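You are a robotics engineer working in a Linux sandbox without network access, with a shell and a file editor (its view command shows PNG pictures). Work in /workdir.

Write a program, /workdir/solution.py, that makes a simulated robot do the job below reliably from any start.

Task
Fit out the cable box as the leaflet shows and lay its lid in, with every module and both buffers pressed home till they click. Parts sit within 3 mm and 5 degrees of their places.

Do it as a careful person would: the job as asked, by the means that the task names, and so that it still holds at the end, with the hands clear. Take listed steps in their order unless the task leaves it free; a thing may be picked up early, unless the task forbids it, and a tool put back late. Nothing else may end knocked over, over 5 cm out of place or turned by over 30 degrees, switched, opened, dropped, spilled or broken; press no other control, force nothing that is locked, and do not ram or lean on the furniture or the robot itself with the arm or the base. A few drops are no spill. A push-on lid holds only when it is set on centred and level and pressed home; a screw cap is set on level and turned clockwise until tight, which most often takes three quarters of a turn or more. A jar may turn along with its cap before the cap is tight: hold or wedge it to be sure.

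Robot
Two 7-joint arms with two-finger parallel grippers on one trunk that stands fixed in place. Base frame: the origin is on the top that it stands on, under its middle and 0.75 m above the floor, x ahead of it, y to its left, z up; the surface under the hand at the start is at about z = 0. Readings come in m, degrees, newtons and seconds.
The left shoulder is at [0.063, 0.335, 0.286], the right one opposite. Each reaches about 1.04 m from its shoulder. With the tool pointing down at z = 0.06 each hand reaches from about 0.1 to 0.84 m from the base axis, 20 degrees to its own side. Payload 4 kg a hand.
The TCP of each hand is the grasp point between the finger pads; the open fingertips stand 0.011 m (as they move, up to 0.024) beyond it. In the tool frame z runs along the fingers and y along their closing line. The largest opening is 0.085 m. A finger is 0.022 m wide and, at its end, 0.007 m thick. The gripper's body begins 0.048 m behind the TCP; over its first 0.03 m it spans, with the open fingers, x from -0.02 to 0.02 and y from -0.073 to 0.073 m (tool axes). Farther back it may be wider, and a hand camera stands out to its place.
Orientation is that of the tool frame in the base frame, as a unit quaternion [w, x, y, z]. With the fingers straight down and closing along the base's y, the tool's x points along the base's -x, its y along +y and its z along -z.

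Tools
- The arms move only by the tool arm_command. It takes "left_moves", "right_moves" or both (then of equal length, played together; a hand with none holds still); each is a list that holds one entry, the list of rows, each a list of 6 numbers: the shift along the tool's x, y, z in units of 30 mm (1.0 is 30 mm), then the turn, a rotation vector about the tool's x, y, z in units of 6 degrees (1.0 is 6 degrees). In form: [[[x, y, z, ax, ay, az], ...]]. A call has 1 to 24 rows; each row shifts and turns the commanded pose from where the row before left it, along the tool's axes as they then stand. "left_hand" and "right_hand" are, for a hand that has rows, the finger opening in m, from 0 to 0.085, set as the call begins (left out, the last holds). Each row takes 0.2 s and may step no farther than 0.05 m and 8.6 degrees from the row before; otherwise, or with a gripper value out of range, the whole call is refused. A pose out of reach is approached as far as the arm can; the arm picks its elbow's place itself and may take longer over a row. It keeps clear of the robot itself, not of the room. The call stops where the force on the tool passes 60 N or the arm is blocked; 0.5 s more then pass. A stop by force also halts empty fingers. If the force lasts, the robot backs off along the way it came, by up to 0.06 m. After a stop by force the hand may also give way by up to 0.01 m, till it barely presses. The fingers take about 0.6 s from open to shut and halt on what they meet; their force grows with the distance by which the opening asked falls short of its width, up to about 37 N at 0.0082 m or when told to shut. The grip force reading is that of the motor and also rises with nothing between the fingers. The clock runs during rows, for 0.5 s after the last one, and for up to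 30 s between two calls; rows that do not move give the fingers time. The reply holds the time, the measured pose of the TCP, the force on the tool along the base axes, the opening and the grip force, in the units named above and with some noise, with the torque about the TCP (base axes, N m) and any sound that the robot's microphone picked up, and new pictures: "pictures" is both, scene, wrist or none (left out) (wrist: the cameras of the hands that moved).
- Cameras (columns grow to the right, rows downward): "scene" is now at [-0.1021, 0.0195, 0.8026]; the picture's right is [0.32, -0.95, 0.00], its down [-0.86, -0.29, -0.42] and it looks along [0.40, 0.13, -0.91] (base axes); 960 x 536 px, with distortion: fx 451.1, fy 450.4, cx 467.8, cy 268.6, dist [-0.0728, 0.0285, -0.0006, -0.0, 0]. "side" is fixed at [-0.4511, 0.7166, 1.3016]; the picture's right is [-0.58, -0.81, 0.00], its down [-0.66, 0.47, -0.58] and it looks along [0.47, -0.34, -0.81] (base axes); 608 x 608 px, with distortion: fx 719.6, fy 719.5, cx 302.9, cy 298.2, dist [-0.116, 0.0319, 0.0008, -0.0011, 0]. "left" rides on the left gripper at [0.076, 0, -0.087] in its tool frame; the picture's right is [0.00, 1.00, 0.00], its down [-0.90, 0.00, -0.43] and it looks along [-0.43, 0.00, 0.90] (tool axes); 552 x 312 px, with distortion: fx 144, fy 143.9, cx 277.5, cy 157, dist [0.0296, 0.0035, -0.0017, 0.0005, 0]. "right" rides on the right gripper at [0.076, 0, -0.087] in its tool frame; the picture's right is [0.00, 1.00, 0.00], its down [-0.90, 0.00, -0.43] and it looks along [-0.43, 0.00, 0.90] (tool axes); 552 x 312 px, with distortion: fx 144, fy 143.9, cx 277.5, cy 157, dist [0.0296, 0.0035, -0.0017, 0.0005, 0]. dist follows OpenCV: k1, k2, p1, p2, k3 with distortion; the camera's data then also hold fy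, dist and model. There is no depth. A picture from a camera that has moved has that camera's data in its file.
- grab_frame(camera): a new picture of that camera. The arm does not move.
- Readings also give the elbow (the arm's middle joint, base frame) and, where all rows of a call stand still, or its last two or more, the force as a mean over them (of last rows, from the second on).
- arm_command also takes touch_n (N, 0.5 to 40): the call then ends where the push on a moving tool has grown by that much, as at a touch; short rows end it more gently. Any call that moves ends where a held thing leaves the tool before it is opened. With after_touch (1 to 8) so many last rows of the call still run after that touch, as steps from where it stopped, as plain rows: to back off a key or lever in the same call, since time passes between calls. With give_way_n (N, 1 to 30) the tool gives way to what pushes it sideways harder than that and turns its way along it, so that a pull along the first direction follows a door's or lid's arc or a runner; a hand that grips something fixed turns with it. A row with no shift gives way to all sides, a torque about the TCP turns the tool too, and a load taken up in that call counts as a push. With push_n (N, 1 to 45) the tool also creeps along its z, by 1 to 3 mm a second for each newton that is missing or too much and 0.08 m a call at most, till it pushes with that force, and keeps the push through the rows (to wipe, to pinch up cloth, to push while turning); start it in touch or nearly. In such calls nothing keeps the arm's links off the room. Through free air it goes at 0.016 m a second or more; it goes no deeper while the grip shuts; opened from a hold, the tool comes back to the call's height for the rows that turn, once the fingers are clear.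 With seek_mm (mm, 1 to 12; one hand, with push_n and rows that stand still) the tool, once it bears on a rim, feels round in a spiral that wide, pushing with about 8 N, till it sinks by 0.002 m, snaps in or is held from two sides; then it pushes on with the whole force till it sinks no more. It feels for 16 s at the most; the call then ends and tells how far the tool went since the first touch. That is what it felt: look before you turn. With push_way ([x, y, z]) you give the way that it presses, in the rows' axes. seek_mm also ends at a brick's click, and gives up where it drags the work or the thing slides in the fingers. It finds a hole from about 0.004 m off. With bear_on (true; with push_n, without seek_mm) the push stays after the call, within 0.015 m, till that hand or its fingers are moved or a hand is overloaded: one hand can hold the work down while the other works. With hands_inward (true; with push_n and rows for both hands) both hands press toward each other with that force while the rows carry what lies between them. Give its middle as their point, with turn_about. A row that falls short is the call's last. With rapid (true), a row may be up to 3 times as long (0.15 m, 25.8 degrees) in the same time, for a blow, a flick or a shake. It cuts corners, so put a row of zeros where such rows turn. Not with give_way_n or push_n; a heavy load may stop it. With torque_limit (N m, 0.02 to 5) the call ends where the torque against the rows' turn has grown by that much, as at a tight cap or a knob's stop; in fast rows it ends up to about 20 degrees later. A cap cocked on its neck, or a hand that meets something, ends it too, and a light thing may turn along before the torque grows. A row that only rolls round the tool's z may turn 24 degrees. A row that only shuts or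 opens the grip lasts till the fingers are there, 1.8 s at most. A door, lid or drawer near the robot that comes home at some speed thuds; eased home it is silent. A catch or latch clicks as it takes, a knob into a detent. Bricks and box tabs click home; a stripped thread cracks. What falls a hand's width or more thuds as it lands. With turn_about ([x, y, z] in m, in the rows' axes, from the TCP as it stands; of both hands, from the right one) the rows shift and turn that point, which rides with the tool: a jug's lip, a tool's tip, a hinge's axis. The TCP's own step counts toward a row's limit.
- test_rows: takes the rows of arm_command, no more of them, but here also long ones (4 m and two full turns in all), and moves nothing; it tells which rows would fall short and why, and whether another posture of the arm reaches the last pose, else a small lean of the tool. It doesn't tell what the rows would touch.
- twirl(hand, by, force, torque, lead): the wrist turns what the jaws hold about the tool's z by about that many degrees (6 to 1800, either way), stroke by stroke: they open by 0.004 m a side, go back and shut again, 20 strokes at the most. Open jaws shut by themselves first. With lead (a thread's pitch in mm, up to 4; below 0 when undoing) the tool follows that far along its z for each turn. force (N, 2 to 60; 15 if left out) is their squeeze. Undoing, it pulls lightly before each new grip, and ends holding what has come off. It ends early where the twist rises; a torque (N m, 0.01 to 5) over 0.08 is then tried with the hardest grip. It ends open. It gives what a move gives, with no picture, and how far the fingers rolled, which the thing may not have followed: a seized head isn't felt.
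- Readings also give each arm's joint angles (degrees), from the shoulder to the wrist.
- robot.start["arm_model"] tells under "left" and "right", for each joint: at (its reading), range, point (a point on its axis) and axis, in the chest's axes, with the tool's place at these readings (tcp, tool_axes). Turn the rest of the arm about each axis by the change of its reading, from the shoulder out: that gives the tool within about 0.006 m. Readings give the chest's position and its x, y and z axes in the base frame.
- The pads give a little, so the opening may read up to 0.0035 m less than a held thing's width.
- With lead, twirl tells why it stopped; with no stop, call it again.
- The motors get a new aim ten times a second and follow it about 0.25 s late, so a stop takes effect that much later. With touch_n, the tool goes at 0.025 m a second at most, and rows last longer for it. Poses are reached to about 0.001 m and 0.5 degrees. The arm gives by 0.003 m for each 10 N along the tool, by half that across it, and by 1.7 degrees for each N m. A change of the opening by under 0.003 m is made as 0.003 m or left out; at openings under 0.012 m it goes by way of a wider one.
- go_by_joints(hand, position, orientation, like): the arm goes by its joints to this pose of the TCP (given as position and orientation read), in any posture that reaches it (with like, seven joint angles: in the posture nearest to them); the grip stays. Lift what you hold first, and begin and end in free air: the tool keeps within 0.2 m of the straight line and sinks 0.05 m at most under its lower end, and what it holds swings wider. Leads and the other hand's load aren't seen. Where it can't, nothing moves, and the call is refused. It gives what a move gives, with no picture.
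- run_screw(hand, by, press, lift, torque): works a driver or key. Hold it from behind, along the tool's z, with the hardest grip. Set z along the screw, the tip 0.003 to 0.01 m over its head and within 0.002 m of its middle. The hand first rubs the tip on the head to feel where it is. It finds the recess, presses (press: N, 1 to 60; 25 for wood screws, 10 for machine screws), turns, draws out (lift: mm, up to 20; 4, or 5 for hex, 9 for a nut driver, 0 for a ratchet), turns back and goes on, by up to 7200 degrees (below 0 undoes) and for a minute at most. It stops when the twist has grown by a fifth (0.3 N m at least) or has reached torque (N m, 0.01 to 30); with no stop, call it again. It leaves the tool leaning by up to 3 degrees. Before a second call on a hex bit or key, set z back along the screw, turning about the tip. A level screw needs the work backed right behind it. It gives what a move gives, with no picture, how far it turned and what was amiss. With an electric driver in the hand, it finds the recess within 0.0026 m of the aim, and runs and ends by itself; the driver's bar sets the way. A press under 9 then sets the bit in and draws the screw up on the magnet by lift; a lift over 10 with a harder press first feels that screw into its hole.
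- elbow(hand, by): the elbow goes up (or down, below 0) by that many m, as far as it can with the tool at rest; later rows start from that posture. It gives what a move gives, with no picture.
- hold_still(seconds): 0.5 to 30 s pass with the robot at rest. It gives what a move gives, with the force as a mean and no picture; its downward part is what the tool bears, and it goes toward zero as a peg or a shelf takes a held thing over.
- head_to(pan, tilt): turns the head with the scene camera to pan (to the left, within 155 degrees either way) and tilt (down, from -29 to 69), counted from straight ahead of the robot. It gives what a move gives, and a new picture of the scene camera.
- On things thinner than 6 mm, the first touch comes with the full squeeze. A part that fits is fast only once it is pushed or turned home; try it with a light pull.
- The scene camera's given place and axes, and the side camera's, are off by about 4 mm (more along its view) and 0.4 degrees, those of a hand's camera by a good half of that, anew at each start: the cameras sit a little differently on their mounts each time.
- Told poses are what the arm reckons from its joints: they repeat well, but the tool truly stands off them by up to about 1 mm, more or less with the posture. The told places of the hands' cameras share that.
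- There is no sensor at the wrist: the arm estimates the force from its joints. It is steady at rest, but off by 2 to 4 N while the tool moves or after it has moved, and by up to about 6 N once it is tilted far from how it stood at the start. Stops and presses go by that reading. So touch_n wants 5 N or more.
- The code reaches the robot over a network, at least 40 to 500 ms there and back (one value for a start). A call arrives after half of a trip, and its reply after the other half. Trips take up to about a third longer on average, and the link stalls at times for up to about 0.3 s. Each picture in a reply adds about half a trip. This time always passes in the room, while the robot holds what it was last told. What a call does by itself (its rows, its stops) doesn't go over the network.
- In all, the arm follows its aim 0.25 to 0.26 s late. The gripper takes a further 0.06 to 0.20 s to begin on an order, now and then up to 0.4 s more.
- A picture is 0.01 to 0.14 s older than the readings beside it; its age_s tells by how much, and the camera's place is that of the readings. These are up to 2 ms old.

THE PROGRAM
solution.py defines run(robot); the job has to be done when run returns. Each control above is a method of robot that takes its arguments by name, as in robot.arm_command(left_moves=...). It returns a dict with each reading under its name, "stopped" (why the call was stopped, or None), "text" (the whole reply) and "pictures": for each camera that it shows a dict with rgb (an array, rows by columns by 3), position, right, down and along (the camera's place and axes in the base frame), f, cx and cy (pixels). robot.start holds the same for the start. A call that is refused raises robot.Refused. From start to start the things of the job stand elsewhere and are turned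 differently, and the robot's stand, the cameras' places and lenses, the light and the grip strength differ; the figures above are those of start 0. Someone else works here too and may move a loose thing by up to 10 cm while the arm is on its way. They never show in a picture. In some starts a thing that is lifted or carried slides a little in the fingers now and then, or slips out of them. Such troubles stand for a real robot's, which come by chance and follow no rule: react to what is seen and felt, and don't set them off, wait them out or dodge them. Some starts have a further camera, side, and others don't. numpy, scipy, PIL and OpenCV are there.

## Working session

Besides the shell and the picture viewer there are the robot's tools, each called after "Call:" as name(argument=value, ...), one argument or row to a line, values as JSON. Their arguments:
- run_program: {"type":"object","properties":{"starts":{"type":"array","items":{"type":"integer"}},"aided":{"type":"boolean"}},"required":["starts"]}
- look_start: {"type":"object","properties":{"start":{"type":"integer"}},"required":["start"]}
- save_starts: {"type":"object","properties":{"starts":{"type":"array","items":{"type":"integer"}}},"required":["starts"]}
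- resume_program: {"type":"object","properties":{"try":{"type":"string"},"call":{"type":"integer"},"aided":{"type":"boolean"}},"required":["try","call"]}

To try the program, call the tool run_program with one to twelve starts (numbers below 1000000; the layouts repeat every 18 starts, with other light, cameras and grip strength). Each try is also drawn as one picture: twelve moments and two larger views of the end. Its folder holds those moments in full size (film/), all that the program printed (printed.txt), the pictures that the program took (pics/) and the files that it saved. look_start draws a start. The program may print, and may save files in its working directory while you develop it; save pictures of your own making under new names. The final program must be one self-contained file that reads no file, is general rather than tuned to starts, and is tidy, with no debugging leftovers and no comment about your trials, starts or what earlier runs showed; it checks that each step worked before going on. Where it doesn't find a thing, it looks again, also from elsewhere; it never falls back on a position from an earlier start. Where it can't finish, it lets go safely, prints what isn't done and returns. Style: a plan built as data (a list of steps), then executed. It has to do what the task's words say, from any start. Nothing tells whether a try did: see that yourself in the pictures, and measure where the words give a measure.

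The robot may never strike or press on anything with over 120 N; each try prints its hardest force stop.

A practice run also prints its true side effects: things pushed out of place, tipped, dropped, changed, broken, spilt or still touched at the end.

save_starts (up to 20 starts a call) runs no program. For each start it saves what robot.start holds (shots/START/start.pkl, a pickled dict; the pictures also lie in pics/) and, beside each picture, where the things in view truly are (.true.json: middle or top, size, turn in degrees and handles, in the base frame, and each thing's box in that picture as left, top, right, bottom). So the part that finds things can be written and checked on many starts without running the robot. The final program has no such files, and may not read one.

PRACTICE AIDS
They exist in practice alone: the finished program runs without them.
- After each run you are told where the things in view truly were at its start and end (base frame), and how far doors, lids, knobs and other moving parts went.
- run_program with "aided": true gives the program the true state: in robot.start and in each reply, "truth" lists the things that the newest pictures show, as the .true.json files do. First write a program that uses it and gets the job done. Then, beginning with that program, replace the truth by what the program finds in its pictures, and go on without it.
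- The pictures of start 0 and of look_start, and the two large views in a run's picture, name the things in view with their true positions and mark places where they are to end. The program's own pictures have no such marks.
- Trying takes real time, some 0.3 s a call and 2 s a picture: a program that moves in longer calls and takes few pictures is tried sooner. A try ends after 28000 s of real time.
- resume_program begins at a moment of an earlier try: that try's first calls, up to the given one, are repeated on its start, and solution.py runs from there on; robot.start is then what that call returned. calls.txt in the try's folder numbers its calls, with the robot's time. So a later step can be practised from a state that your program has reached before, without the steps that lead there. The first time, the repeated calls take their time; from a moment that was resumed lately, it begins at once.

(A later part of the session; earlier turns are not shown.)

```bash
cd /workdir && cat dev/lg.sh && cat dev/harness.py | cut -c1-200
```

```text
#!/bin/bash
# lg.sh run from to  : compact log lines
sed -n "$2,$3p" /workdir/runs/$1/log.txt | sed -e "s/'//g" -e 's/ q \[[^]]*\]//' -e 's/stopped in row \([0-9]*\).*changed by.*/TOUCH r\1/' -e 's/\(left\|right\)_moves: /n/' -e 's/ cpu[0-9]*//' -e 's/, like: \[[^]]*\]//' -e 's/| yaw //g' -e 's/ tilt / /g' -e 's/^ *//' -e 's/ *$//' | grep -v "test_rows.*every row" | awk '/^view/{printf " v%s", $2; next} {printf "\n%s", $0}' | cut -c1-${4:-170}; echo
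import pickle as _pickle, time as _time, os as _os
_LOG = open("log.txt", "w"); _T0 = _time.process_time(); _N = [0, 0, 0]; _W0 = _time.time()
class _Cap(BaseException): pass
import builtins as _b
def say(*a): _b.print(*a, file=_LOG, flush=True)
def P(T):
    if T is None: return "None"
    return "(%.1f %.1f %.1f | yaw %.1f tilt %.1f)" % (*T[:3, 3] * 1000, heading(T[:, 1]) - 90, np.degrees(np.arccos(np.clip(abs(T[2, 2]), -1, 1))))
_call = Body.call
def _logged(self, control, **kw):
    if _time.time() - _W0 > 2700 or _N[2] > 7: _b.print("DEV CAP"); raise _Cap()
    hand = kw.get("hand") or ("left" if "left_moves" in kw else "right")
    short = {k: (len(v[0]) if k.endswith("moves") else np.round(v, 3 if k != "like" else 0).tolist() if not isinstance(v, str) else v) for k, v in kw.items() if k not in ("position", "orientation")}
    try: r = _call(self, control, **kw)
    except Trouble as e:
        say("   c", control, short, "REFUSED", e); raise
    _N[0] += 1
    if r.get("truth"): self.truth = r["truth"]
    extra = [l for l in r["text"].split("\n") if l.startswith("heard")]
    if "left_position" in r:
        a = self.arms[HANDS.index(hand)]
        say("   c%d t%.0f cpu%.0f" % (_N[0], r["t"], _time.process_time() - _T0), control[:3], short, P(a.tool), "q", a.read("joint angles").round().astype(int).tolist(), "F", r[hand + "_ft_force"], "
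    else: say("   c%d" % _N[0], control, short, r["text"][:200] if control == "test_rows" else "")
    return r
Body.call = _logged
_views = Body.views
def _kept(self, reply):
    vs = _views(self, reply)
    for v in vs:
        v.number = _N[1]; _N[1] += 1
        meta = dict(tools={a.name: a.tool for a in self.arms}, openings={a.name: a.opening for a in self.arms}, call=_N[0], height=self.bench.height, leaflet=self.bench.leaflet,
                    things=[(t.kind.name, t.place if t.found else None, t.fitted) for t in self.bench.things], truth=reply.get("truth"), holds={a.name: (a.held.kind.name, a.hold) for a in self.arms if
        with open("views.pkl", "ab") as f: _pickle.dump(({**{k: x for k, x in v.__dict__.items()}, "mounts": dict(v.mounts), "robot": v.robot.parts}, meta), f)
        say("   view", v.number, v.camera)
    return vs
Body.views = _kept
_note = Scout.note
def _noted(self, thing, guess, good=True):
    say(" note", thing.kind.name, P(guess.place), "sup %.2f shown %.0f score %.2f" % (guess.support, guess.shown, guess.score), "ok" if good else "REJECTED")
    return _note(self, thing, guess, good)
Scout.note = _noted
_cal = Scout.calibrate
def _calibrated(self, lift=0.0):
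    _cal(self, lift); say(" cal h %.1f" % (self.bench.height * 1000), {c: np.r_[m[:3, 3] * 1000, twist(pose(), m)].round(2).tolist() for c, m in self.bench.mounts.items() if c in HANDS})
Scout.calibrate = _calibrated
cv2.setNumThreads(1)
_next = next_move
def next_move(body, thing, seat, entry):
    t = _time.process_time(); take, give, place = _next(body, thing, seat, entry)
    if take is None:
        say(" move", thing.kind.name, "NONE", "%.1fs" % (_time.process_time() - t)); return take, give, place
    say(" move", thing.kind.name, take.arm.name, "SEAT" if place is seat else "via " + P(place), "take %.1f %s op%.0f" % (take.cost, P(take.stroke[-1]), take.opening * 1e3), "give %.1f %s op%.0f" % (g
    return take, give, place
_bshift = box_shift
def box_shift(body, steps, origin):
    t = _time.process_time(); take, place = _bshift(body, steps, origin)
    say(" boxshift", P(place), "%.1fs" % (_time.process_time() - t)); return take, place
_wout = way_out
def way_out(body, thing):
    t = _time.process_time(); take, place = _wout(body, thing)
    say(" wayout", P(thing.place), P(place), "%.1fs" % (_time.process_time() - t)); return take, place
_misfit = misfit
def misfit(part, seat):
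    m = _misfit(part, seat)
    if m[0] < .03: say(" misfit", part.kind.name, "aside %.1f high %.1f askew %.1f" % (m[0] * 1e3, m[1] * 1e3, m[2]))
    return m
_study = Scout.study_hold
def _studied(self, arm, views, sw):
    _study(self, arm, views, sw); n = inverse(arm.grasp.tool); m = arm.held.shape.middle
    say(" hold", ((carry(arm.hold, m) - carry(n, m)) * 1e3).round(1), (n[:3, :3] @ twist(n, arm.hold)).round(1))
Scout.study_hold = _studied
_enter = Fitter.enter
def _entered(self, arm, way, step, sw):
    r = _enter(self, arm, way, step, sw); say(" entered", r, (within(self.seat(step), arm.held.place[:3, 3]) * 1e3).round(1)); return r
Fitter.enter = _entered
_ptop = Fitter.press_top
def _topped(self, thing, place, forces):
    r = _ptop(self, thing, place, forces); say(" top", thing.kind.name, "%.1f" % (r * 1e3)); return r
Fitter.press_top = _topped
_prepare = Fitter.prepare
def _prepared(self):
    _prepare(self); b = self.bench
    _pickle.dump(([(x.kind.name, x.place if x.found else None) for x in b.things], dict(b.mounts), b.height, b.leaflet), open('stock.pkl', 'wb'))
Fitter.prepare = _prepared
_FULL = list(PLAN)
_carry = Fitter.carry_out
def _carried(self, step):
    b = self.bench; say("STEP", step.words, "call", _N[0])
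    _pickle.dump(([(x.place, x.found, x.fitted) for x in b.things], dict(b.mounts), b.height, b.leaflet, _N[0]), open('state%d.pkl' % _FULL.index(step), 'wb'))
    _carry(self, step)
Fitter.carry_out = _carried
import builtins as _b
def print(*a):
    say("PRINT", *a); _N[2] += a[0].startswith("While")
    if not a[0].startswith(("Done", "Not done")) or "lid" in a[0]: _b.print(*a)
_run = run
def run(robot):
    try: _run(robot)
    except _Cap: pass
```

```bash
cd /workdir && cat src/70_grasps.py src/80_plan.py
```

```text
# ---------------------------------------------------------------- choosing grasps

LEAD = 60 * MM
MOUTH = 6 * MM
STEEPEST = 63


@dataclass(eq=False)
class Approach:
    """How an arm comes to a part at a place: from its hover along the lead to the mouth, and from there straight down."""
    arm: Arm
    grasp: Grasp
    like: np.ndarray
    stroke: np.ndarray
    opening: float
    posture: np.ndarray
    cost: float

    def poses(self, place):
        """The tool at the hover, at the mouth and on the part, for a part that lies about as planned."""
        tool = place @ self.like @ self.grasp.tool
        return [pose(stop[:3, 3] - self.stroke[-1, :3, 3]) @ tool for stop in self.stroke[::2]]


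def approaches(arms, thing, place, grasps, entry=0.0, laden=True, likes=None):
    """The best approach for each arm and grasp that can get at a thing in a place, and take it along if laden."""
    options = [(grasp, like, place @ like @ grasp.tool) for grasp in grasps for like in likes or thing.shape.likes]
    options = [option for option in options if -option[2][2, 2] > np.cos(np.radians(STEEPEST))]
    found = []
    for width in {grasp.width for grasp, _, _ in options}:
        shut = hand_solids(width)
        clear = [(grasp, like, tool) for grasp, like, tool in options
                 if grasp.width == width and shut.bottoms(tool) > arms[0].body.bench.height + 0.3 * MM]
        found += [approach for arm in arms if clear for approach in weighed(arm, thing, place, clear, entry, laden)]
    return {(approach.arm, approach.grasp): approach for approach in sorted(found, key=lambda approach: -approach.cost)}


def weighed(arm, thing, place, options, entry, laden):
    """The approaches that an arm can make for grasps of one width, with their costs."""
    picks, strokes = [], []
    for grasp, like, tool in options:
        mouth = raised(tool, entry + MOUTH)
        for way in [np.array([0, 0, 1])] + [-tool[:3, 2]] * bool(tool[2, 2] > -0.9):
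            picks.append((grasp, like))
            strokes.append([pose(way * LEAD) @ mouth, pose(way * LEAD / 2) @ mouth, mouth, raised(tool, entry / 2), tool])
    strokes, clearance = np.array(strokes), arm.clearance(without=thing)
    postures, costs = clearance.postures(strokes[:, ::2])
    costs += 4 * (1 + strokes[:, -1, 2, 2]) + [0.5 * grasp.cost + arm.misgivings(stroke[-1])
                                                for (grasp, _), stroke in zip(picks, strokes)]
    usable = np.flatnonzero(np.isfinite(costs))
    if laden:
        lifted = np.tile(place, (len(usable), 2, 1, 1))
        lifted[..., :3, 3] += strokes[usable, :2, :3, 3] - strokes[usable, -1:, :3, 3]
        tight = min(3 * MM, thing.shape.solids.gaps_to(clearance.room, place) - MM)
        usable = usable[(thing.shape.solids.gaps_to(clearance.room, lifted) > (2 * MM, tight)).all(1)]
    room = clearance.room + thing.shape.solids.moved(place)
    for rank, spare in enumerate(picks[0][0].spares):
        opening = picks[0][0].width + spare * MM
        gaps = hand_solids(opening).gaps_to(room, strokes[usable], 8 * MM).min(1)
        for index, gap in zip(usable, gaps):
            if gap > 1.2 * MM:
                yield Approach(arm, *picks[index], strokes[index], opening, postures[index],
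                               costs[index] + 0.1 * rank + 1.5 * ramp(gap, 7 * MM, MM) ** 2)
        usable = usable[(gaps < 5 * MM) & (gaps > -6 * MM)]


def free_spots(body, thing):
    """Points of the table with room round them; those that both arms reach well come first."""
    bench = body.bench
    points = bench.chart(0.02, 0.1).points(bench.height).reshape(-1, 3)
    room = body.blinds(bench.company(thing)).gaps(points + (0, 0, 15 * MM)) - thing.shape.radius
    strain = np.max([np.abs(np.linalg.norm((points - arm.chain.shoulder)[:, :2], axis=1) - 0.47) for arm in body.arms], 0)
    spots = []
    far = np.linalg.norm(points - bench.the(BOX).middle, axis=1)
    for index in np.argsort(np.maximum(strain, 0.19) - np.minimum(room, 0.08) + 0.15 * far):
        if room[index] > 25 * MM and all(np.linalg.norm(points[index] - spot) > 0.09 for spot in spots):
            spots.append(points[index])
    return spots


def stopovers(thing, spot):
    """Poses in which a part can be laid down at a spot, to be taken up again in another way.
    A buffer that is tipped over is let go a little higher, since the fingers then reach below it."""
    rests = thing.shape.rests
    righted = abs(thing.place[2, 2] - rests[0][2, 2]) < 0.3
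    spot = spot + (0, 0, 9 * MM * (thing.kind is BUFFER and not righted))
    return [pose(spot) @ turn(z=yaw) @ rest for rest in (rests[:1] if righted else rests[:-1])
            for yaw in range(0, 180 if rest[2, 2] > 0.9 and len(thing.shape.likes) > 1 else 360, 45)]


def best_pair(takes, gives):
    """The cheapest two approaches, one of each kind, that share arm and grasp, with their cost."""
    return min(((takes[key].cost + gives[key].cost + 2, takes[key], gives[key]) for key in takes if key in gives),
               key=lambda entry: entry[0], default=(np.inf, None, None))


def next_move(body, thing, seat, entry):
    """The first leg of the best way, if any, to bring a thing to its seat: how to take it, how to give it and where."""
    def ways(place, height=0.0):
        return approaches(body.arms, thing, place, thing.shape.grasps, height)

    places = [thing.place, seat]
    stands = [ways(thing.place, entry * (apart(thing.place, seat) < entry + MOUTH)), ways(seat, entry)]
    if not stands[1]:
        raise Trouble(f"no hand can get at the seat of the {thing.kind.name}")
    for tried, spot in enumerate(free_spots(body, thing)[:14] + [None]):
        costs = np.array([[best_pair(takes, gives)[0] for gives in stands] for takes in stands])
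        if thing.kind.colour and body.bench.aloft(thing.shape, thing.place):
            costs[0, 1] = costs[1, 0] = np.inf
        lengths, onward = dijkstra(costs, indices=1, return_predecessors=True)
        if spot is None or not stands[0] or lengths[0] < 5.5 + 1.5 * tried:
            break
        places += stopovers(thing, spot)
        stands += [ways(place) for place in places[len(stands):]]
    if np.isinf(lengths[0]):
        return None, None, None
    return *best_pair(stands[0], stands[onward[0]])[1:], places[onward[0]]


def shoves(thing, way):
    """Poses of the shut fingers, in a thing's frame, from which they can shove it along a level way."""
    points = carry(thing.place, thing.shape.corners)
    behind = pose(thing.middle + way * (((points - thing.middle) @ way).min() - 17 * MM)) @ turn(z=heading(way))
    tools = [behind @ turn(x=aside) @ turn(y=ahead) @ DOWN @ turn(z=roll) @ shift(z=3 * MM - fingertip(0))
             for aside, ahead in itertools.product(range(-30, 31, 15), repeat=2) for roll in range(0, 360, 90)]
    return [Grasp(inverse(thing.place) @ raised(tool, points[:, 2].min() + 2 * MM - hand_solids(0).bottoms(tool)), 0, 0, (0,))
            for tool in tools]


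def way_out(body, thing):
    """How to come at a thing that no hand can take, and where to shove it so that one can."""
    room = body.blinds([thing])
    tight = min(thing.shape.solids.gaps_to(room, thing.place), 4 * MM) - MM
    for way in sorted(spokes(24), key=lambda way: -abs(way @ thing.place[:3, 2])):
        places, grasps = np.array([pose(way * far * MM) @ thing.place for far in (10, 20, 30, 45)]), shoves(thing, way)
        if (thing.shape.solids.gaps_to(room, places).min() > tight and body.bench.peril(places[-1, :3, 3]) < 5
                and approaches(body.arms, thing, places[-1], thing.shape.grasps)):
            cost, take, _ = best_pair(*(approaches(body.arms, thing, place, grasps, laden=False, likes=[pose()])
                                        for place in (thing.place, places[-1])))
            if np.isfinite(cost):
                return take, places[-1]
    raise Trouble(f"no hand can get at the {thing.kind.name}")


def awkward(body, steps, place, among):
    """Those among the steps whose seats no hand gets at well with the box in a place."""
    bench, found = body.bench, []
    with bench.supposing():
        bench.move(bench.the(BOX), place)
        for step in steps:
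            part, seat = bench.loose(step.kind, place @ step.seat), place @ step.seat
            if step in among and all(way.cost > 3.2 for way in
                                     approaches(body.arms, part, seat, part.shape.grasps, step.entry).values()):
                found.append(step)
            part.place, part.found, part.fitted = seat, True, True
    return found


def box_shift(body, steps, origin):
    """How to take the box and where near its origin to shift it, if the hands then get at the seats better."""
    bench, box = body.bench, body.bench.the(BOX)
    start, room = box.place, body.blinds(bench.company(box))

    def ways(place):
        return approaches(body.arms, box, place, box.shape.grasps, 30 * MM, laden=False)

    def round_about(place, among):
        return [step for spoke in spokes(4) for step in awkward(body, steps, place @ pose(spoke * 4 * MM), among)]

    worst = round_about(start, steps)
    places = np.array([origin @ pose(spoke * length) @ turn(z=yaw)
                       for yaw in (0, 12, -12, 24, -24) for length in (0.025, 0.04) for spoke in spokes(12)])
    clear = [bench.peril(carry(place, box.shape.corners)).max() < 8 and box.shape.solids.gaps_to(room, place) > 12 * MM
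             and box.shape.solids.gaps_to(room, np.array(between(start, place, 10 * MM, 6))).min() > 2 * MM for place in places]
    fair = itertools.islice((place for place in places[clear] if worst and not awkward(body, steps, place, worst)), 8)
    for count, place in sorted(((len(round_about(place, worst)), place) for place in fair), key=lambda entry: entry[0]):
        cost, take, _ = best_pair(ways(start), ways(place))
        if count < len(worst) and np.isfinite(cost) and not awkward(body, steps, place, steps):
            return take, place
    return None, None
# ---------------------------------------------------------------- the plan, as the leaflet has it

THINGS = (BOX, FRAME, LID, SWITCH, CHARGER, HOLDER, SOCKET, SOCKET, GROMMET, GROMMET, DATA, BUFFER, BUFFER)

PLAN = [
    Step("click the switch into bay 1", SWITCH, shift(-0.110, 0.012, 0.008), 16 * MM, 13 * MM, clicks=True),
    Step("click a socket into bay 2", SOCKET, shift(-0.055, 0.012, 0.008), 16 * MM, 13 * MM, clicks=True),
    Step("click a socket into bay 3", SOCKET, shift(0.0, 0.012, 0.008), 16 * MM, 13 * MM, clicks=True),
    Step("click the charger into bay 4", CHARGER, shift(0.055, 0.012, 0.008), 16 * MM, 13 * MM, clicks=True),
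    Step("click the data module into bay 5", DATA, shift(0.110, 0.012, 0.008), 16 * MM, 13 * MM, clicks=True),
    Step("slide a grommet into the left notch", GROMMET, shift(-0.1585, 0.0, 0.028), 30 * MM, 9 * MM),
    Step("slide a grommet into the right notch", GROMMET, shift(0.1585, 0.0, 0.028), 30 * MM, 9 * MM),
    Step("set the frame on the box", FRAME, shift(0.0, 0.0, 0.043), 15 * MM, 6 * MM),
    Step("click a buffer into the left hole", BUFFER, shift(-0.130, -0.035, 0.043), 5.7 * MM, 3.5 * MM, clicks=True, ledge=5.5 * MM),
    Step("click a buffer into the right hole", BUFFER, shift(0.130, -0.035, 0.043), 5.7 * MM, 3.5 * MM, clicks=True, ledge=5.5 * MM),
    Step("lay the lid into the frame", LID, shift(0.0, 0.010, 0.061), 4 * MM, 3.2 * MM, flush=True),
]


def run(robot):
    fitter = Fitter(Body(robot, Bench(THINGS)))
    steps = list(PLAN)
    try:
        fitter.prepare()
        while steps:
            fitter.make_room(steps)
            fitter.carry_out(steps[0])
            print(f"Done: {steps.pop(0).words}.")
    except Trouble as trouble:
        print(f"Stopped: {trouble}.")
        for step in steps:
            print(f"Not done: {step.words}.")
    fitter.let_go()
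    for arm in fitter.body.arms:
        with suppress(Trouble):
            arm.park()
```

```bash
cd /workdir && cat src/75_work.py
```

```text
# ---------------------------------------------------------------- handling the parts

ATTEMPTS = 16
GENTLY, FORCES = (12,), (25, 40, FORCE_STOP)


@dataclass(eq=False)
class Step:
    """Fit a part to its seat in the box. It meets the box `entry` over the seat and has found its opening once it is
    below `catch`. Where there is a flat `ledge` so far behind the opening, the part's height is first felt on it.
    A part that is to lie `flush` is afterwards felt against the frame."""
    words: str
    kind: Kind
    seat: np.ndarray
    entry: float
    catch: float
    clicks: bool = False
    ledge: float = 0.0
    flush: bool = False


class Fitter:
    """Carries out steps, and checks each before it goes on."""

    def __init__(self, body):
        self.body, self.bench, self.scout = body, body.bench, Scout(body)
        self.box, self.approved = self.bench.the(BOX), pose()

    def prepare(self):
        """Find all things, and the table's height by touch."""
        self.scout.take_stock()
        probe = Thing(BUFFER)
        for spot in free_spots(self.body, probe)[:5]:
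            probe.place = pose(spot)
            with suppress(Trouble):
                with self.fingertips_over(probe) as arm:
                    self.bench.level(self.feel_table(arm))
                self.scout.calibrate()
                return
        raise Trouble("the table's height could not be felt")

    def seat(self, step):
        return self.box.place @ step.seat

    def make_room(self, steps):
        """Shift the open box a little if the hands cannot get at all these steps' seats where it stands."""
        origin = self.box.place
        if self.bench.host is not self.box or apart(origin, self.approved) < 2.5 * MM:
            return
        for _ in range(3):
            take, place = box_shift(self.body, steps, origin)
            if take:
                with trying("shift the box"):
                    self.drag_box(take, place)
                self.scout.locate(self.box)
            if not take or apart(self.box.place, place) < 3 * MM:
                break
        self.approved = self.box.place

    def drag_box(self, way, place):
        with self.coming_by(way) as arm:
            self.grip(arm, way, self.box)
            try:
                arm.glide(raised(arm.tool, 3 * MM))
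                for _ in range(2):
                    goal = way.poses(place)[-1]
                    arm.glide(raised(goal, arm.tool[2, 3] - goal[2, 3]), 3 * MM, touch_n=40)
                arm.glide(raised(arm.tool, -3 * MM))
            finally:
                arm.release(way.opening)
                self.bench.move(self.box, pose((*self.box.place[:2, 3], place[2, 3]), place[:3, :3]))

    def regroup(self):
        """After trouble, find the box again if it is lost and lay down what a hand still holds."""
        if not self.box.found:
            self.scout.locate(self.bench.host)
        self.let_go()

    def carry_out(self, step):
        """Look at the part and do what it needs next, till it has clicked or sight and touch show it in its seat."""
        part = self.bench.loose(step.kind, self.seat(step))
        clicks, presses, felt, seated = self.body.clicks, 0, np.inf, False
        for _ in range(ATTEMPTS):
            with trying(step.words):
                self.regroup()
                self.scout.locate(part)
                aside, high, askew = misfit(part, self.seat(step))
                down = felt < (1.1 if step.flush else 2.3) * MM and presses >= 2 * step.clicks + step.flush
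                if down and aside < 5 * MM and abs(high) < 4 * MM and askew < 8:
                    seated = True
                elif presses < 2 and aside < (3 + 2 * step.flush) * MM and abs(high) < step.catch + 2 * MM and askew < 20:
                    presses += 1
                    felt = self.press_on(part, step)
                else:
                    presses, felt = 0, np.inf
                    felt = self.bring(part, step)
            if seated or (step.clicks and self.body.clicks > clicks):
                part.place, part.found, part.fitted = self.seat(step), self.box.found, True
                return
        raise Trouble(f"the {part.kind.name} is not in its seat")

    def press_on(self, part, step):
        """Press a part into its seat with the fingertips. Gives how high over it the part is then felt."""
        host = self.bench.host
        datum = self.press_top(host, host.place, GENTLY) if step.flush else 0
        felt = self.press_top(part, self.seat(step), FORCES if step.clicks else GENTLY) - datum
        part.place = raised(self.seat(step), max(felt, 0))
        return felt

    def press_top(self, thing, place, forces):
        """Press on a thing's top. Gives how much higher that is than with the thing in a place."""
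        with self.fingertips_over(thing) as arm:
            arm.feel(raised(arm.tool, -25 * MM))
            self.press_home(arm, self.body.clicks, forces)
            return hand_solids(arm.opening).bottoms(arm.tool) - carry(place, thing.shape.corners)[:, 2].max()

    def bring(self, part, step):
        """Take a part to its seat or, where no one grasp leads there, to a stopover on the table.
        Gives how high over its seat it was felt to stop."""
        seat = self.seat(step)
        take, give, place = next_move(self.body, part, seat, step.entry)
        if not take:
            self.shove(part)
            return np.inf
        with self.coming_by(take) as arm:
            self.grip(arm, take, part)
        if place is seat:
            return self.insert(give, step)
        self.lay_down(give, place)
        return np.inf

    def shove(self, part):
        """Shove a part with the fingertips out of a corner where no hand can take it."""
        way, place = way_out(self.body, part)
        with self.coming_by(way) as arm:
            if arm.feel(way.stroke[2], 5 * MM) or arm.feel(way.stroke[-1]):
                raise Trouble(f"the fingers met something beside the {part.kind.name}")
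            arm.feel(pose(1.15 * (place - part.place)[:3, 3]) @ arm.tool, 2.2 * MM)
            arm.feel(raised(way.stroke[-1], 2 * MM), 5 * MM)
            part.place = place

    @contextmanager
    def coming_by(self, way):
        """Bring the arm to an approach's hover, and draw it back from wherever the work has ended."""
        arm = way.arm
        try:
            if not arm.held:
                arm.ready_fingers(way.opening)
            arm.travel(way.posture)
            if not arm.reaches(way.stroke[2::2]):
                arm.failures += [way.stroke[-1]] * 3
                raise Trouble(f"the {arm.name} arm would fall short")
            try:
                yield arm
            finally:
                hover, _, mouth, _, _ = way.stroke
                if arm.tool[2, 3] < mouth[2, 3]:
                    arm.glide(raised(arm.tool, mouth[2, 3] - arm.tool[2, 3]), 6 * MM)
                arm.glide(hover)
        except Trouble:
            arm.failures.append(way.stroke[-1])
            raise

    @contextmanager
    def fingertips_over(self, part):
        ways = approaches(self.body.arms, part, part.place, part.shape.presses, laden=False).values()
        if not ways:
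            raise Trouble(f"no hand can press on the {part.kind.name}")
        way = min(ways, key=lambda way: way.cost + 0.3 * way.arm.parked)
        with self.coming_by(way) as arm:
            arm.feel(way.stroke[-1], 5 * MM)
            yield arm

    def feel_table(self, arm):
        """Lower the fingertips onto the table and give its height."""
        hand = hand_solids(arm.opening)
        met = arm.feel(raised(arm.tool, self.bench.height - 12 * MM - hand.bottoms(arm.tool)))
        height = hand.bottoms(arm.tool)
        if not met or height > self.bench.height + 10 * MM:
            raise Trouble("the fingers did not come down on the table")
        return height

    def grip(self, arm, way, part):
        """From the hover, look at the part once more, come down round it and close the fingers."""
        name, grasp = part.kind.name, way.grasp
        if not self.scout.refit(part, [arm.look()]):
            raise Trouble(f"the {name} is not where it was")
        hover, mouth, tool = way.poses(part.place)
        arm.glide(hover)
        blocked = arm.feel(mouth, 5 * MM)
        if not blocked and hand_solids(grasp.width).bottoms(tool) < self.bench.height + 2.5 * MM:
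            rise = self.feel_table(arm) - self.bench.height
            tool = raised(tool, rise)
            blocked = abs(rise) > 3 * MM or arm.glide(tool)
        elif not blocked:
            blocked = arm.feel(tool, 3 * MM)
        if blocked:
            raise Trouble(f"the fingers met something on their way round the {name}")
        arm.spread(grasp.shut)
        if abs(arm.opening - grasp.width) > min(4.5 * MM, (grasp.width - grasp.shut) / 2):
            arm.spread(way.opening)
            raise Trouble(f"the fingers did not close on the {name} as they should")
        arm.grasp = replace(grasp, tool=grasp.tool @ pose(within(tool, arm.tool[:3, 3]) * (1, 0, 1)))
        arm.held, arm.hold = part, inverse(arm.grasp.tool)

    def lay_down(self, way, place):
        with self.coming_by(way) as arm:
            _, mouth, tool = way.poses(place)
            if arm.feel(mouth, 5 * MM) and apart(arm.tool, mouth) > 4 * MM:
                raise Trouble(f"something is in the way of the {arm.held.kind.name}")
            arm.feel(raised(tool, -6 * MM))
            self.bench.move(arm.held, raised(place, self.bench.height - arm.held.shape.solids.bottoms(place)))
            arm.release(way.opening)

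    def insert(self, way, step):
        with self.coming_by(way) as arm:
            if not any(self.enter(arm, way, step, swivel) for swivel in (0, 5, 2)):
                raise Trouble(f"the {step.kind.name} does not go in")
            part = arm.held
            arm.release(way.opening)
        _, felt, _ = misfit(part, self.seat(step))
        self.scout.refit(self.bench.host, [arm.look()])
        part.place = self.seat(step)
        return felt

    def enter(self, arm, way, step, swivel):
        """Line the held part up over its seat by sight and let it down by feel. Tells whether it went in."""
        def goal(over, behind=0.0):
            return self.seat(step) @ shift(0, behind, over) @ way.like @ inverse(arm.hold)

        def height():
            return arm.tool[2, 3] - goal(0)[2, 3]

        for _ in range(2):
            views = [arm.look()] + ([] if step.kind.colour else self.body.overview())
            self.scout.study_hold(arm, views, swivel)
            if not self.scout.refit(self.bench.host, views):
                self.bench.lose(self.bench.host)
                raise Trouble("the box is not where it was")
            arm.feel(goal(step.entry + MOUTH), 5 * MM)
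        if step.ledge:
            arm.feel(goal(step.entry + MOUTH, step.ledge), 3 * MM)
            if arm.feel(goal(0, step.ledge)):
                arm.hold = inverse(arm.tool) @ raised(arm.held.place, step.entry - height())
            arm.glide(raised(arm.tool, 3 * MM))
            arm.feel(goal(step.entry + 3 * MM), 3 * MM)
        arm.feel(goal(step.entry + 2 * MM))
        clicks = self.body.clicks
        for leeway in (0, 2.5 * MM, 2.5 * MM):
            if leeway:
                arm.seek()
            arm.feel(raised(arm.tool, -height() - 6 * MM))
            if step.clicks and height() < min(step.catch + leeway, step.entry - MM):
                self.press_home(arm, clicks, FORCES[:2])
            if self.body.clicks > clicks or height() < (0.7 if leeway or step.clicks else 0.4) * step.catch:
                return True
        arm.glide(goal(step.entry + 2 * MOUTH))
        return False

    def press_home(self, arm, clicks, forces):
        """Press harder and harder till more than so many clicks have been heard."""
        for force in forces:
            arm.press(force)
            if self.body.clicks > clicks:
                break

    def let_go(self):
        """Lay down at a free spot whatever a hand holds."""
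        for arm in self.body.arms:
            spots = free_spots(self.body, arm.held) if arm.held else []
            for spot in spots:
                ways = [(way, place) for place in stopovers(arm.held, spot)
                        for way in approaches([arm], arm.held, place, [arm.grasp]).values()] if arm.held else []
                if ways:
                    with suppress(Trouble):
                        self.lay_down(*min(ways, key=lambda entry: entry[0].cost))


@contextmanager
def trying(words):
    try:
        yield
    except Trouble as trouble:
        print(f"While trying to {words}: {trouble}.")


def misfit(part, seat):
    """How far a part's middle lies beside and over its place in a seat, and by how much the part is turned."""
    x, y, z = within(seat, part.middle) - part.shape.middle
    turns = min((twist(seat @ like, part.place) for like in part.shape.likes), key=np.linalg.norm)
    return np.hypot(x, y), z, np.linalg.norm(turns[:2] if part.kind is BUFFER else turns)
```

```bash
cd /workdir && cat src/55_arm.py src/64_scout.py
```

```text
# ---------------------------------------------------------------- the robot

WIDE_OPEN = 0.085
STILL = [0.0] * 6
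TOUCH, FORCE_STOP = 6, 60


class Refusal(Trouble):
    """The robot has refused a call, and nothing has moved."""


class Body:
    """The link to the robot, its newest readings and its cameras."""

    def __init__(self, robot, bench):
        self.robot, self.bench, self.reading, self.clicks = robot, bench, robot.start, 0
        chest = pose(robot.start["chest position"], np.transpose(robot.start["chest axes"]))
        self.arms = [Arm(name, Chain(robot.start["arm_model"][name], chest), self) for name in HANDS]
        self.fixed_cameras = [camera for camera in robot.start["pictures"] if camera not in HANDS]

    def call(self, control, **arguments):
        try:
            reply = getattr(self.robot, control)(**arguments)
        except self.robot.Refused as refusal:
            raise Refusal(f"the robot refused {control}: {refusal}") from None
        if "left_position" in reply:
            self.reading = reply
        sounds = " ".join(line for line in reply["text"].splitlines() if line.startswith("heard"))
        self.clicks += ("snap" in sounds or "click" in sounds) - ("pop" in sounds)
        return reply

    def stand(self):
        return MAST + joined(foot_solids(arm.chain) for arm in self.arms)

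    def blinds(self, but=()):
        """What stands on the table and may hide things."""
        return self.stand() + LEAFLET_SOLIDS.moved(self.bench.leaflet) + self.bench.solids(but)

    def free_arms(self):
        """The arms that may move: while one holds a thing, only that one."""
        return [arm for arm in self.arms if not arm.other.held]

    def views(self, reply):
        robot = self.stand() + joined(arm.solids() for arm in self.arms)
        return [View(camera, picture, self.bench.mounts, robot) for camera, picture in reply["pictures"].items()]

    def overview(self):
        """New views of the cameras that stand in the room."""
        return [view for camera in self.fixed_cameras for view in self.views(self.call("grab_frame", camera=camera))]


class Arm:
    """One arm with its gripper. While it works, the other stands upright and out of the way."""

    def __init__(self, name, chain, body):
        self.name, self.chain, self.body = name, chain, body
        self.held = self.hold = self.grasp = None
        self.failures = []

    def read(self, name):
        return np.array(self.body.reading[f"{self.name}_{name}"])

    @property
    def tool(self):
        return pose(self.read("position"), Rotation.from_quat(np.roll(self.read("orientation"), -1)).as_matrix())

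    @property
    def opening(self):
        return float(np.clip(self.read("grip_width"), 0, WIDE_OPEN))

    @property
    def other(self):
        return next(arm for arm in self.body.arms if arm is not self)

    @property
    def parked(self):
        return self.tool[2, 3] > 1.1

    def solids(self):
        return link_solids(self.chain, self.read("joint angles")) + hand_solids(self.opening).moved(self.tool)

    def clearance(self, without=None, other=None):
        """The room as this arm finds it without a thing, and with the other arm parked unless its solids are given."""
        bench, idle = self.body.bench, self.other
        other = other or link_solids(idle.chain, idle.read("joint angles") if idle.parked else idle.parking())
        moving = without or self.held
        room = (self.body.stand() + other + bench.furniture() + bench.solids(bench.company(moving) if moving else ()))
        load = self.held.shape.solids.moved(self.hold) if self.held else Solids()
        return Clearance(self.chain, room, bench.floor, hand_solids(self.opening) + load)

    def misgivings(self, tool):
        """A cost for each time that work has failed in about this pose."""
        return sum(1.5 for failure in self.failures if apart(failure, tool) < 0.02
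                   and np.trace(failure[:3, :3].T @ tool[:3, :3]) > 2.85)

    def parking(self):
        """The nearest upright posture that is well clear of the wall."""
        now, bench = self.read("joint angles"), self.body.bench
        postures = np.array([folded(swing, fold, np.clip(now[6], -90, 90))
                             for fold in UPRIGHT_FOLDS for swing in range(-150, 151, 15)])
        gaps = Clearance(self.chain, MAST + bench.furniture(), bench.floor, hand_solids(WIDE_OPEN)).of_arm(postures)
        return postures[np.argmin(np.abs(postures[:, 0] - now[0]) + 3 * postures[:, 1] - 30 * gaps / MM)]

    def command(self, control, **arguments):
        reply = self.body.call(control, **arguments)
        if self.held:
            self.body.bench.move(self.held, self.tool @ self.hold)
            narrowed = self.grasp.width - self.opening > min(6 * MM, 0.6 * (self.grasp.width - self.grasp.shut))
            if narrowed or "left the tool" in (reply["stopped"] or ""):
                name, self.held.found, self.held = self.held.kind.name, False, None
                raise Trouble(f"the {name} slipped out of the fingers")
        return reply

    def rows(self, rows, opening=None, **options):
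        if opening is not None:
            options[f"{self.name}_hand"] = float(np.clip(opening, 0, WIDE_OPEN))
        return self.command("arm_command", **{f"{self.name}_moves": [rows]}, **options)

    def rows_by(self, goals, step):
        """The rows that lead straight from pose to pose."""
        tools = [self.tool]
        for goal in goals:
            tools += between(tools[-1], goal, step, 6)
        return [np.append(within(last, new[:3, 3]) / (30 * MM), twist(last, new) / 6).tolist()
                for last, new in zip(tools, tools[1:])]

    def reaches(self, goals):
        reply = self.body.call("test_rows", **{f"{self.name}_moves": [self.rows_by(goals, 20 * MM)[:24]]})
        return "fall short" not in reply["text"]

    def glide(self, goal, step=12 * MM, **options):
        """Move the tool straight to a pose, in rows of at most this step. Tells whether it was stopped."""
        rows = self.rows_by([goal], step)
        return any(self.rows(rows[first:first + 24], **options)["stopped"] for first in range(0, len(rows), 24))

    def feel(self, goal, step=1.5 * MM):
        """Glide towards a pose till the tool meets something. Tells whether it did, as two stops in one place show."""
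        stop = None
        while self.glide(goal, step, touch_n=TOUCH):
            if stop is not None and apart(stop, self.tool) < 0.8 * MM:
                return True
            stop = self.tool
        return False

    def press(self, force):
        """Press straight down till the force is reached; the robot then eases off by itself."""
        limit = {"touch_n": force} if force < FORCE_STOP else {}
        self.glide(raised(self.tool, -force * 1.15 * MM), force * 0.05 * MM, **limit)

    def seek(self):
        """Feel round for the opening that the held thing is to sink into."""
        self.rows([STILL] * 2, push_n=10, seek_mm=4, push_way=(-self.tool[2, :3]).tolist())

    def spread(self, opening):
        self.rows([STILL], opening)

    def ready_fingers(self, opening):
        """Set the empty fingers to an opening, away from everything if they might meet something here."""
        before, clearance = self.opening, self.clearance()
        clearance.hand = joined(hand_solids(width) for width in np.linspace(before, opening, 7))
        if abs(opening - before) > MM and clearance.of_hand(self.tool) < MARGIN / 2:
            self.park()
        self.spread(opening)
        if self.opening > 1.1 * opening + 1.5 * MM:
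            self.spread(before)
            raise Trouble(f"something is between the {self.name} fingers")

    def release(self, opening):
        self.held = None
        self.spread(opening)

    def look(self):
        return self.body.views(self.rows([STILL], pictures="wrist"))[0]

    def park(self):
        if not self.parked:
            self.follow(self.parking())

    def travel(self, posture):
        self.other.park()
        self.follow(posture)

    def follow(self, goal):
        """Go to a posture by a route that is clear of everything known."""
        care = {"peril": self.body.bench.peril, "strays": 2} if self.held else {}
        route = self.clearance(other=self.other.solids()).route(self.read("joint angles"), goal, **care)
        for start, end in zip(route, route[1:]):
            self.hop(start, end)

    def hop(self, start, end):
        """Move the joints evenly, in pieces that the robot accepts and along which the tool keeps near a line."""
        tools = self.chain.forward(np.linspace(start, end, 9))[0]
        path, orientation = tools[:, :3, 3], np.roll(Rotation.from_matrix(tools[-1, :3, :3]).as_quat(), 1)
        sag = min(path[0, 2], path[-1, 2]) - path[:, 2].min()
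        if np.linalg.norm(path - np.linspace(path[0], path[-1], 9), axis=1).max() < 0.16 and sag < 0.03:
            with suppress(Refusal):
                reply = self.command("go_by_joints", hand=self.name, position=path[-1].tolist(),
                                     orientation=orientation.tolist(), like=end.tolist())
                if reply["stopped"]:
                    raise Trouble(f"the {self.name} arm was stopped on its way: {reply['stopped']}")
                return
        if np.abs(end - start).max() > 8:
            self.hop(start, (start + end) / 2)
            self.hop((start + end) / 2, end)
        elif self.glide(tools[-1]):
            raise Trouble(f"the {self.name} arm was stopped on its way")
# ---------------------------------------------------------------- keeping track of things

SURE, LIKELY = 0.46, 0.38
BORNE_OUT = 0.4


class Scout:
    """Finds the things and keeps their places up to date."""

    def __init__(self, body):
        self.body, self.bench, self.views = body, body.bench, []

    def take_stock(self):
        body, bench = self.body, self.bench
        self.find_table()
        self.views = body.overview()
        self.views += survey(body, self.views)
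        for thing in bench.things:
            if thing.kind is BOX:
                guess = Evidence(bench, self.views, body.blinds()).large(BOX, play((10, 10, 10), (0, 0, 10)))
                self.note(thing, guess)
            else:
                self.find(thing, self.views)
            if not thing.kind.colour:
                self.calibrate(3 * MM)

    def find_table(self):
        """Find the leaflet, which tells where the wall and the table's edges are, and park the arms."""
        body, bench = self.body, self.bench
        views = body.views(body.reading)
        bench.leaflet = find_leaflet(views)
        for arm, angle in itertools.product(body.arms, (90, -90, -90, 90)):
            if bench.leaflet is None:
                arm.glide(arm.tool @ turn(z=angle))
                views.append(arm.look())
                bench.leaflet = find_leaflet(views)
        if bench.leaflet is None:
            raise Trouble("the leaflet is not to be seen")
        for arm in sorted(body.arms, key=lambda arm: abs(arm.tool[1, 3])):
            arm.park()

    def calibrate(self, lift=0.0):
        """Fit the cameras' mounts and all things together; with lift also the table's height."""
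        bench, things = self.bench, self.bench.known()
        guesses = [Guess(thing.shape, thing.place, LEVEL, self.body.blinds([thing])) for thing in things]
        for view in self.views:
            if view.camera not in HANDS:
                bench.mounts[view.camera] = bench.mounts[view.camera] @ aimed(view, guesses)
        for thing, guess in zip(things, adjust(guesses, self.views, WIDE, bench.mounts, lift)):
            thing.place = guess.place
        bench.height = bench.the(BOX).place[2, 3]
        board = raised(bench.leaflet, bench.height - bench.leaflet[2, 3]) @ LEAFLET_BOARD
        sheet = fit(LEAFLET_SHEET, board, self.views, LEVEL, bench.solids(), (8, 8) + WIDE)
        if sheet.support > BORNE_OUT:
            bench.leaflet = sheet.place @ inverse(LEAFLET_BOARD)

    def find(self, thing, views, last=None):
        """Search views for a thing that lies on the table, or on whatever is under its last place. Tells whether it did."""
        bench, kind = self.bench, thing.kind
        evidence, guesses = Evidence(bench, views, self.body.blinds(bench.company(thing))), []
        if not kind.colour:
            guesses.append(evidence.large(kind, LEVEL, thing.place[2, 3] - bench.height if thing.fitted else 0.0))
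            if self.note(thing, guesses[0], guesses[0].support > (0.35 if last is None else 0.7)):
                return True
        for spot in evidence.spots(kind)[:24] if kind.colour else ():
            guesses += evidence.resting(kind, spot)
            if kind is not BUFFER and guesses and guesses[-1].score > SURE + 0.04:
                return self.note(thing, guesses[-1])
        if last is not None and not thing.fitted:
            guesses += evidence.fallen(kind, last, 40 * MM)
        return any(self.examine(thing, rough.place, SURE) for rough in sorted(guesses, key=lambda guess: -guess.score)[:4])

    def locate(self, thing):
        """Look closely at a thing. Where it is not, search for it, nearby at first and then all over the table."""
        body, bench, last = self.body, self.bench, thing.place
        if thing.found and self.examine(thing, last, LIKELY):
            return
        below = np.append(thing.middle[:2], bench.height + 0.05)
        for around in (below, None, None):
            bench.lose(thing)
            views = close_views(body, below, 0.06, body.blinds(), 3) + survey(body, around=around) + body.overview()
            if bench.host.found:
                self.refit(bench.host, views)
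            if self.find(thing, views, last) and self.examine(thing, thing.place, LIKELY):
                return
        raise Trouble(f"the {thing.kind.name} is not to be found")

    def examine(self, thing, place, enough):
        """Look closely at a place where a thing may be. Tells whether it is there or just beside."""
        bench, kind, shape, middle = self.bench, thing.kind, thing.shape, carry(place, thing.shape.middle)
        views = close_views(self.body, middle, shape.radius, self.body.blinds(bench.company(thing)))
        aloft = bench.aloft(shape, place) and not thing.fitted
        if aloft:
            self.refit(bench.host, views)
        evidence = Evidence(bench, views, self.body.blinds(bench.company(thing)))
        if not evidence.views:
            return False
        guesses = [evidence.hunt(kind, [place] * 24, freedom, evidence.views, 3 * MM) for freedom in (LEVEL, FREE)[:1 + aloft]]
        if aloft and (guesses[0].score < LIKELY or not thing.found):
            guesses += evidence.fallen(kind, place, 6 * MM)
        elif not aloft and kind.colour and (guesses[0].score < SURE + 0.1 or kind is BUFFER):
            guesses += evidence.resting(kind, middle)
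        guess = max(guesses, key=lambda guess: guess.score - 0.05 * (guess.play is FREE))
        if kind.twin is not None:
            guess.place = max(guess.place, guess.place @ kind.twin, key=lambda place: evidence.marked(kind, place))
        return self.note(thing, guess, guess.score > enough)

    def refit(self, thing, views):
        """Note a level thing's place as these views show it. Gives False where they show that it is not there."""
        blinds = self.body.blinds([thing])
        evidence = Evidence(self.bench, views, blinds)
        if evidence.faint(thing.kind, thing.place):
            views = evidence.nearest(thing.middle, 2)
            guess = views and evidence.hunt(BUFFER, [thing.place] * 24, LEVEL, views, 1.5 * MM)
            return not views or self.note(thing, guess, guess.score > LIKELY)
        guess = max((fit(thing.shape, thing.place, views, freedom, blinds, reaches)
                     for freedom, reaches in ((STEADY, FINE), (LEVEL, WIDE))),
                    key=lambda guess: guess.support + 0.03 * (guess.play is STEADY))
        return guess.shown < 15 or self.note(thing, guess, guess.support > BORNE_OUT)

    def study_hold(self, arm, views, swivel):
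        """Note how the held thing sits in the fingers, which may have let it slide down and swivel by so much."""
        shape, blinds = arm.held.shape, self.body.blinds(self.bench.company(arm.held))
        hold, lean, along = inverse(arm.grasp.tool), 0.15 if arm.held.kind.colour else 2, 2 if arm.held.kind is LID else 0.3
        firm = fit(shape, arm.tool @ hold, views, play((along, 0.7, 0.2), (lean, lean, 0.5), arm.tool), blinds, WIDE[3:])
        sliding = play((0.2, 0.2, 4), (0, 0, 0)) + play((0, 0, 0), (lean, lean + swivel, 0.5), arm.tool)
        slid = max((fit(shape, raised(arm.tool @ turn(y=angle) @ hold, -drop * MM), views, sliding, blinds, WIDE[3:])
                    for drop in (3, 6, 9, 12) for angle in {-swivel, 0, swivel}), key=lambda guess: guess.support)
        guess = slid if slid.support > firm.support + 0.08 else firm
        if self.note(arm.held, guess, guess.support > 0.3):
            arm.hold = inverse(arm.tool) @ guess.place

    def note(self, thing, guess, good=True):
        if good:
            self.bench.move(thing, guess.place)
        return good
```

```bash
cd /workdir && grep -n " move \|PRINT" runs/027_start58/log.txt | cut -c1-220 | head -20
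```

```text
44: move grommet left via (-263.1 20.7 -2.9 | yaw -135.0 tilt 90.0) take 0.4 (-257.1 25.5 15.7 | yaw -196.9 tilt 0.0) op58 give 0.1 (-273.7 10.1 15.7 | yaw 45.0 tilt 0.0) op58 27.7s
75: move grommet left via (294.6 -183.4 -8.7 | yaw 90.0 tilt 0.0) take 1.2 (-283.0 1.5 17.5 | yaw 44.9 tilt 30.0) op58 give 2.8 (294.6 -163.0 18.1 | yaw 90.0 tilt 60.0) op58 16.2s
91:PRINT While trying to slide a grommet into the right notch: the grommet slipped out of the fingers.
246: move grommet right via (-273.7 25.1 10.2 | yaw 0.0 tilt 90.0) take 3.4 (233.6 -64.3 17.2 | yaw -223.8 tilt 45.0) op50 give 3.8 (-293.8 10.1 30.3 | yaw -180.0 tilt 45.0) op50 34.2s
254:PRINT While trying to slide a grommet into the right notch: the grommet is not where it was.
263: move grommet right via (-258.7 10.1 10.2 | yaw -90.0 tilt 90.0) take 3.5 (239.6 -72.1 17.2 | yaw -50.9 tilt 45.0) op50 give 3.6 (-273.7 -10.0 30.3 | yaw 90.0 tilt 45.0) op50 34.2s
273:PRINT While trying to slide a grommet into the right notch: the grommet is not where it was.
335: move grommet NONE 0.3s
336:PRINT While trying to slide a grommet into the right notch: no hand can get at the grommet.
345: move grommet NONE 0.3s
346:PRINT While trying to slide a grommet into the right notch: no hand can get at the grommet.
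355: move grommet NONE 0.3s
356:PRINT While trying to slide a grommet into the right notch: no hand can get at the grommet.
365: move grommet NONE 0.3s
366:PRINT While trying to slide a grommet into the right notch: no hand can get at the grommet.
375: move grommet NONE 0.3s
376:PRINT While trying to slide a grommet into the right notch: no hand can get at the grommet.
```

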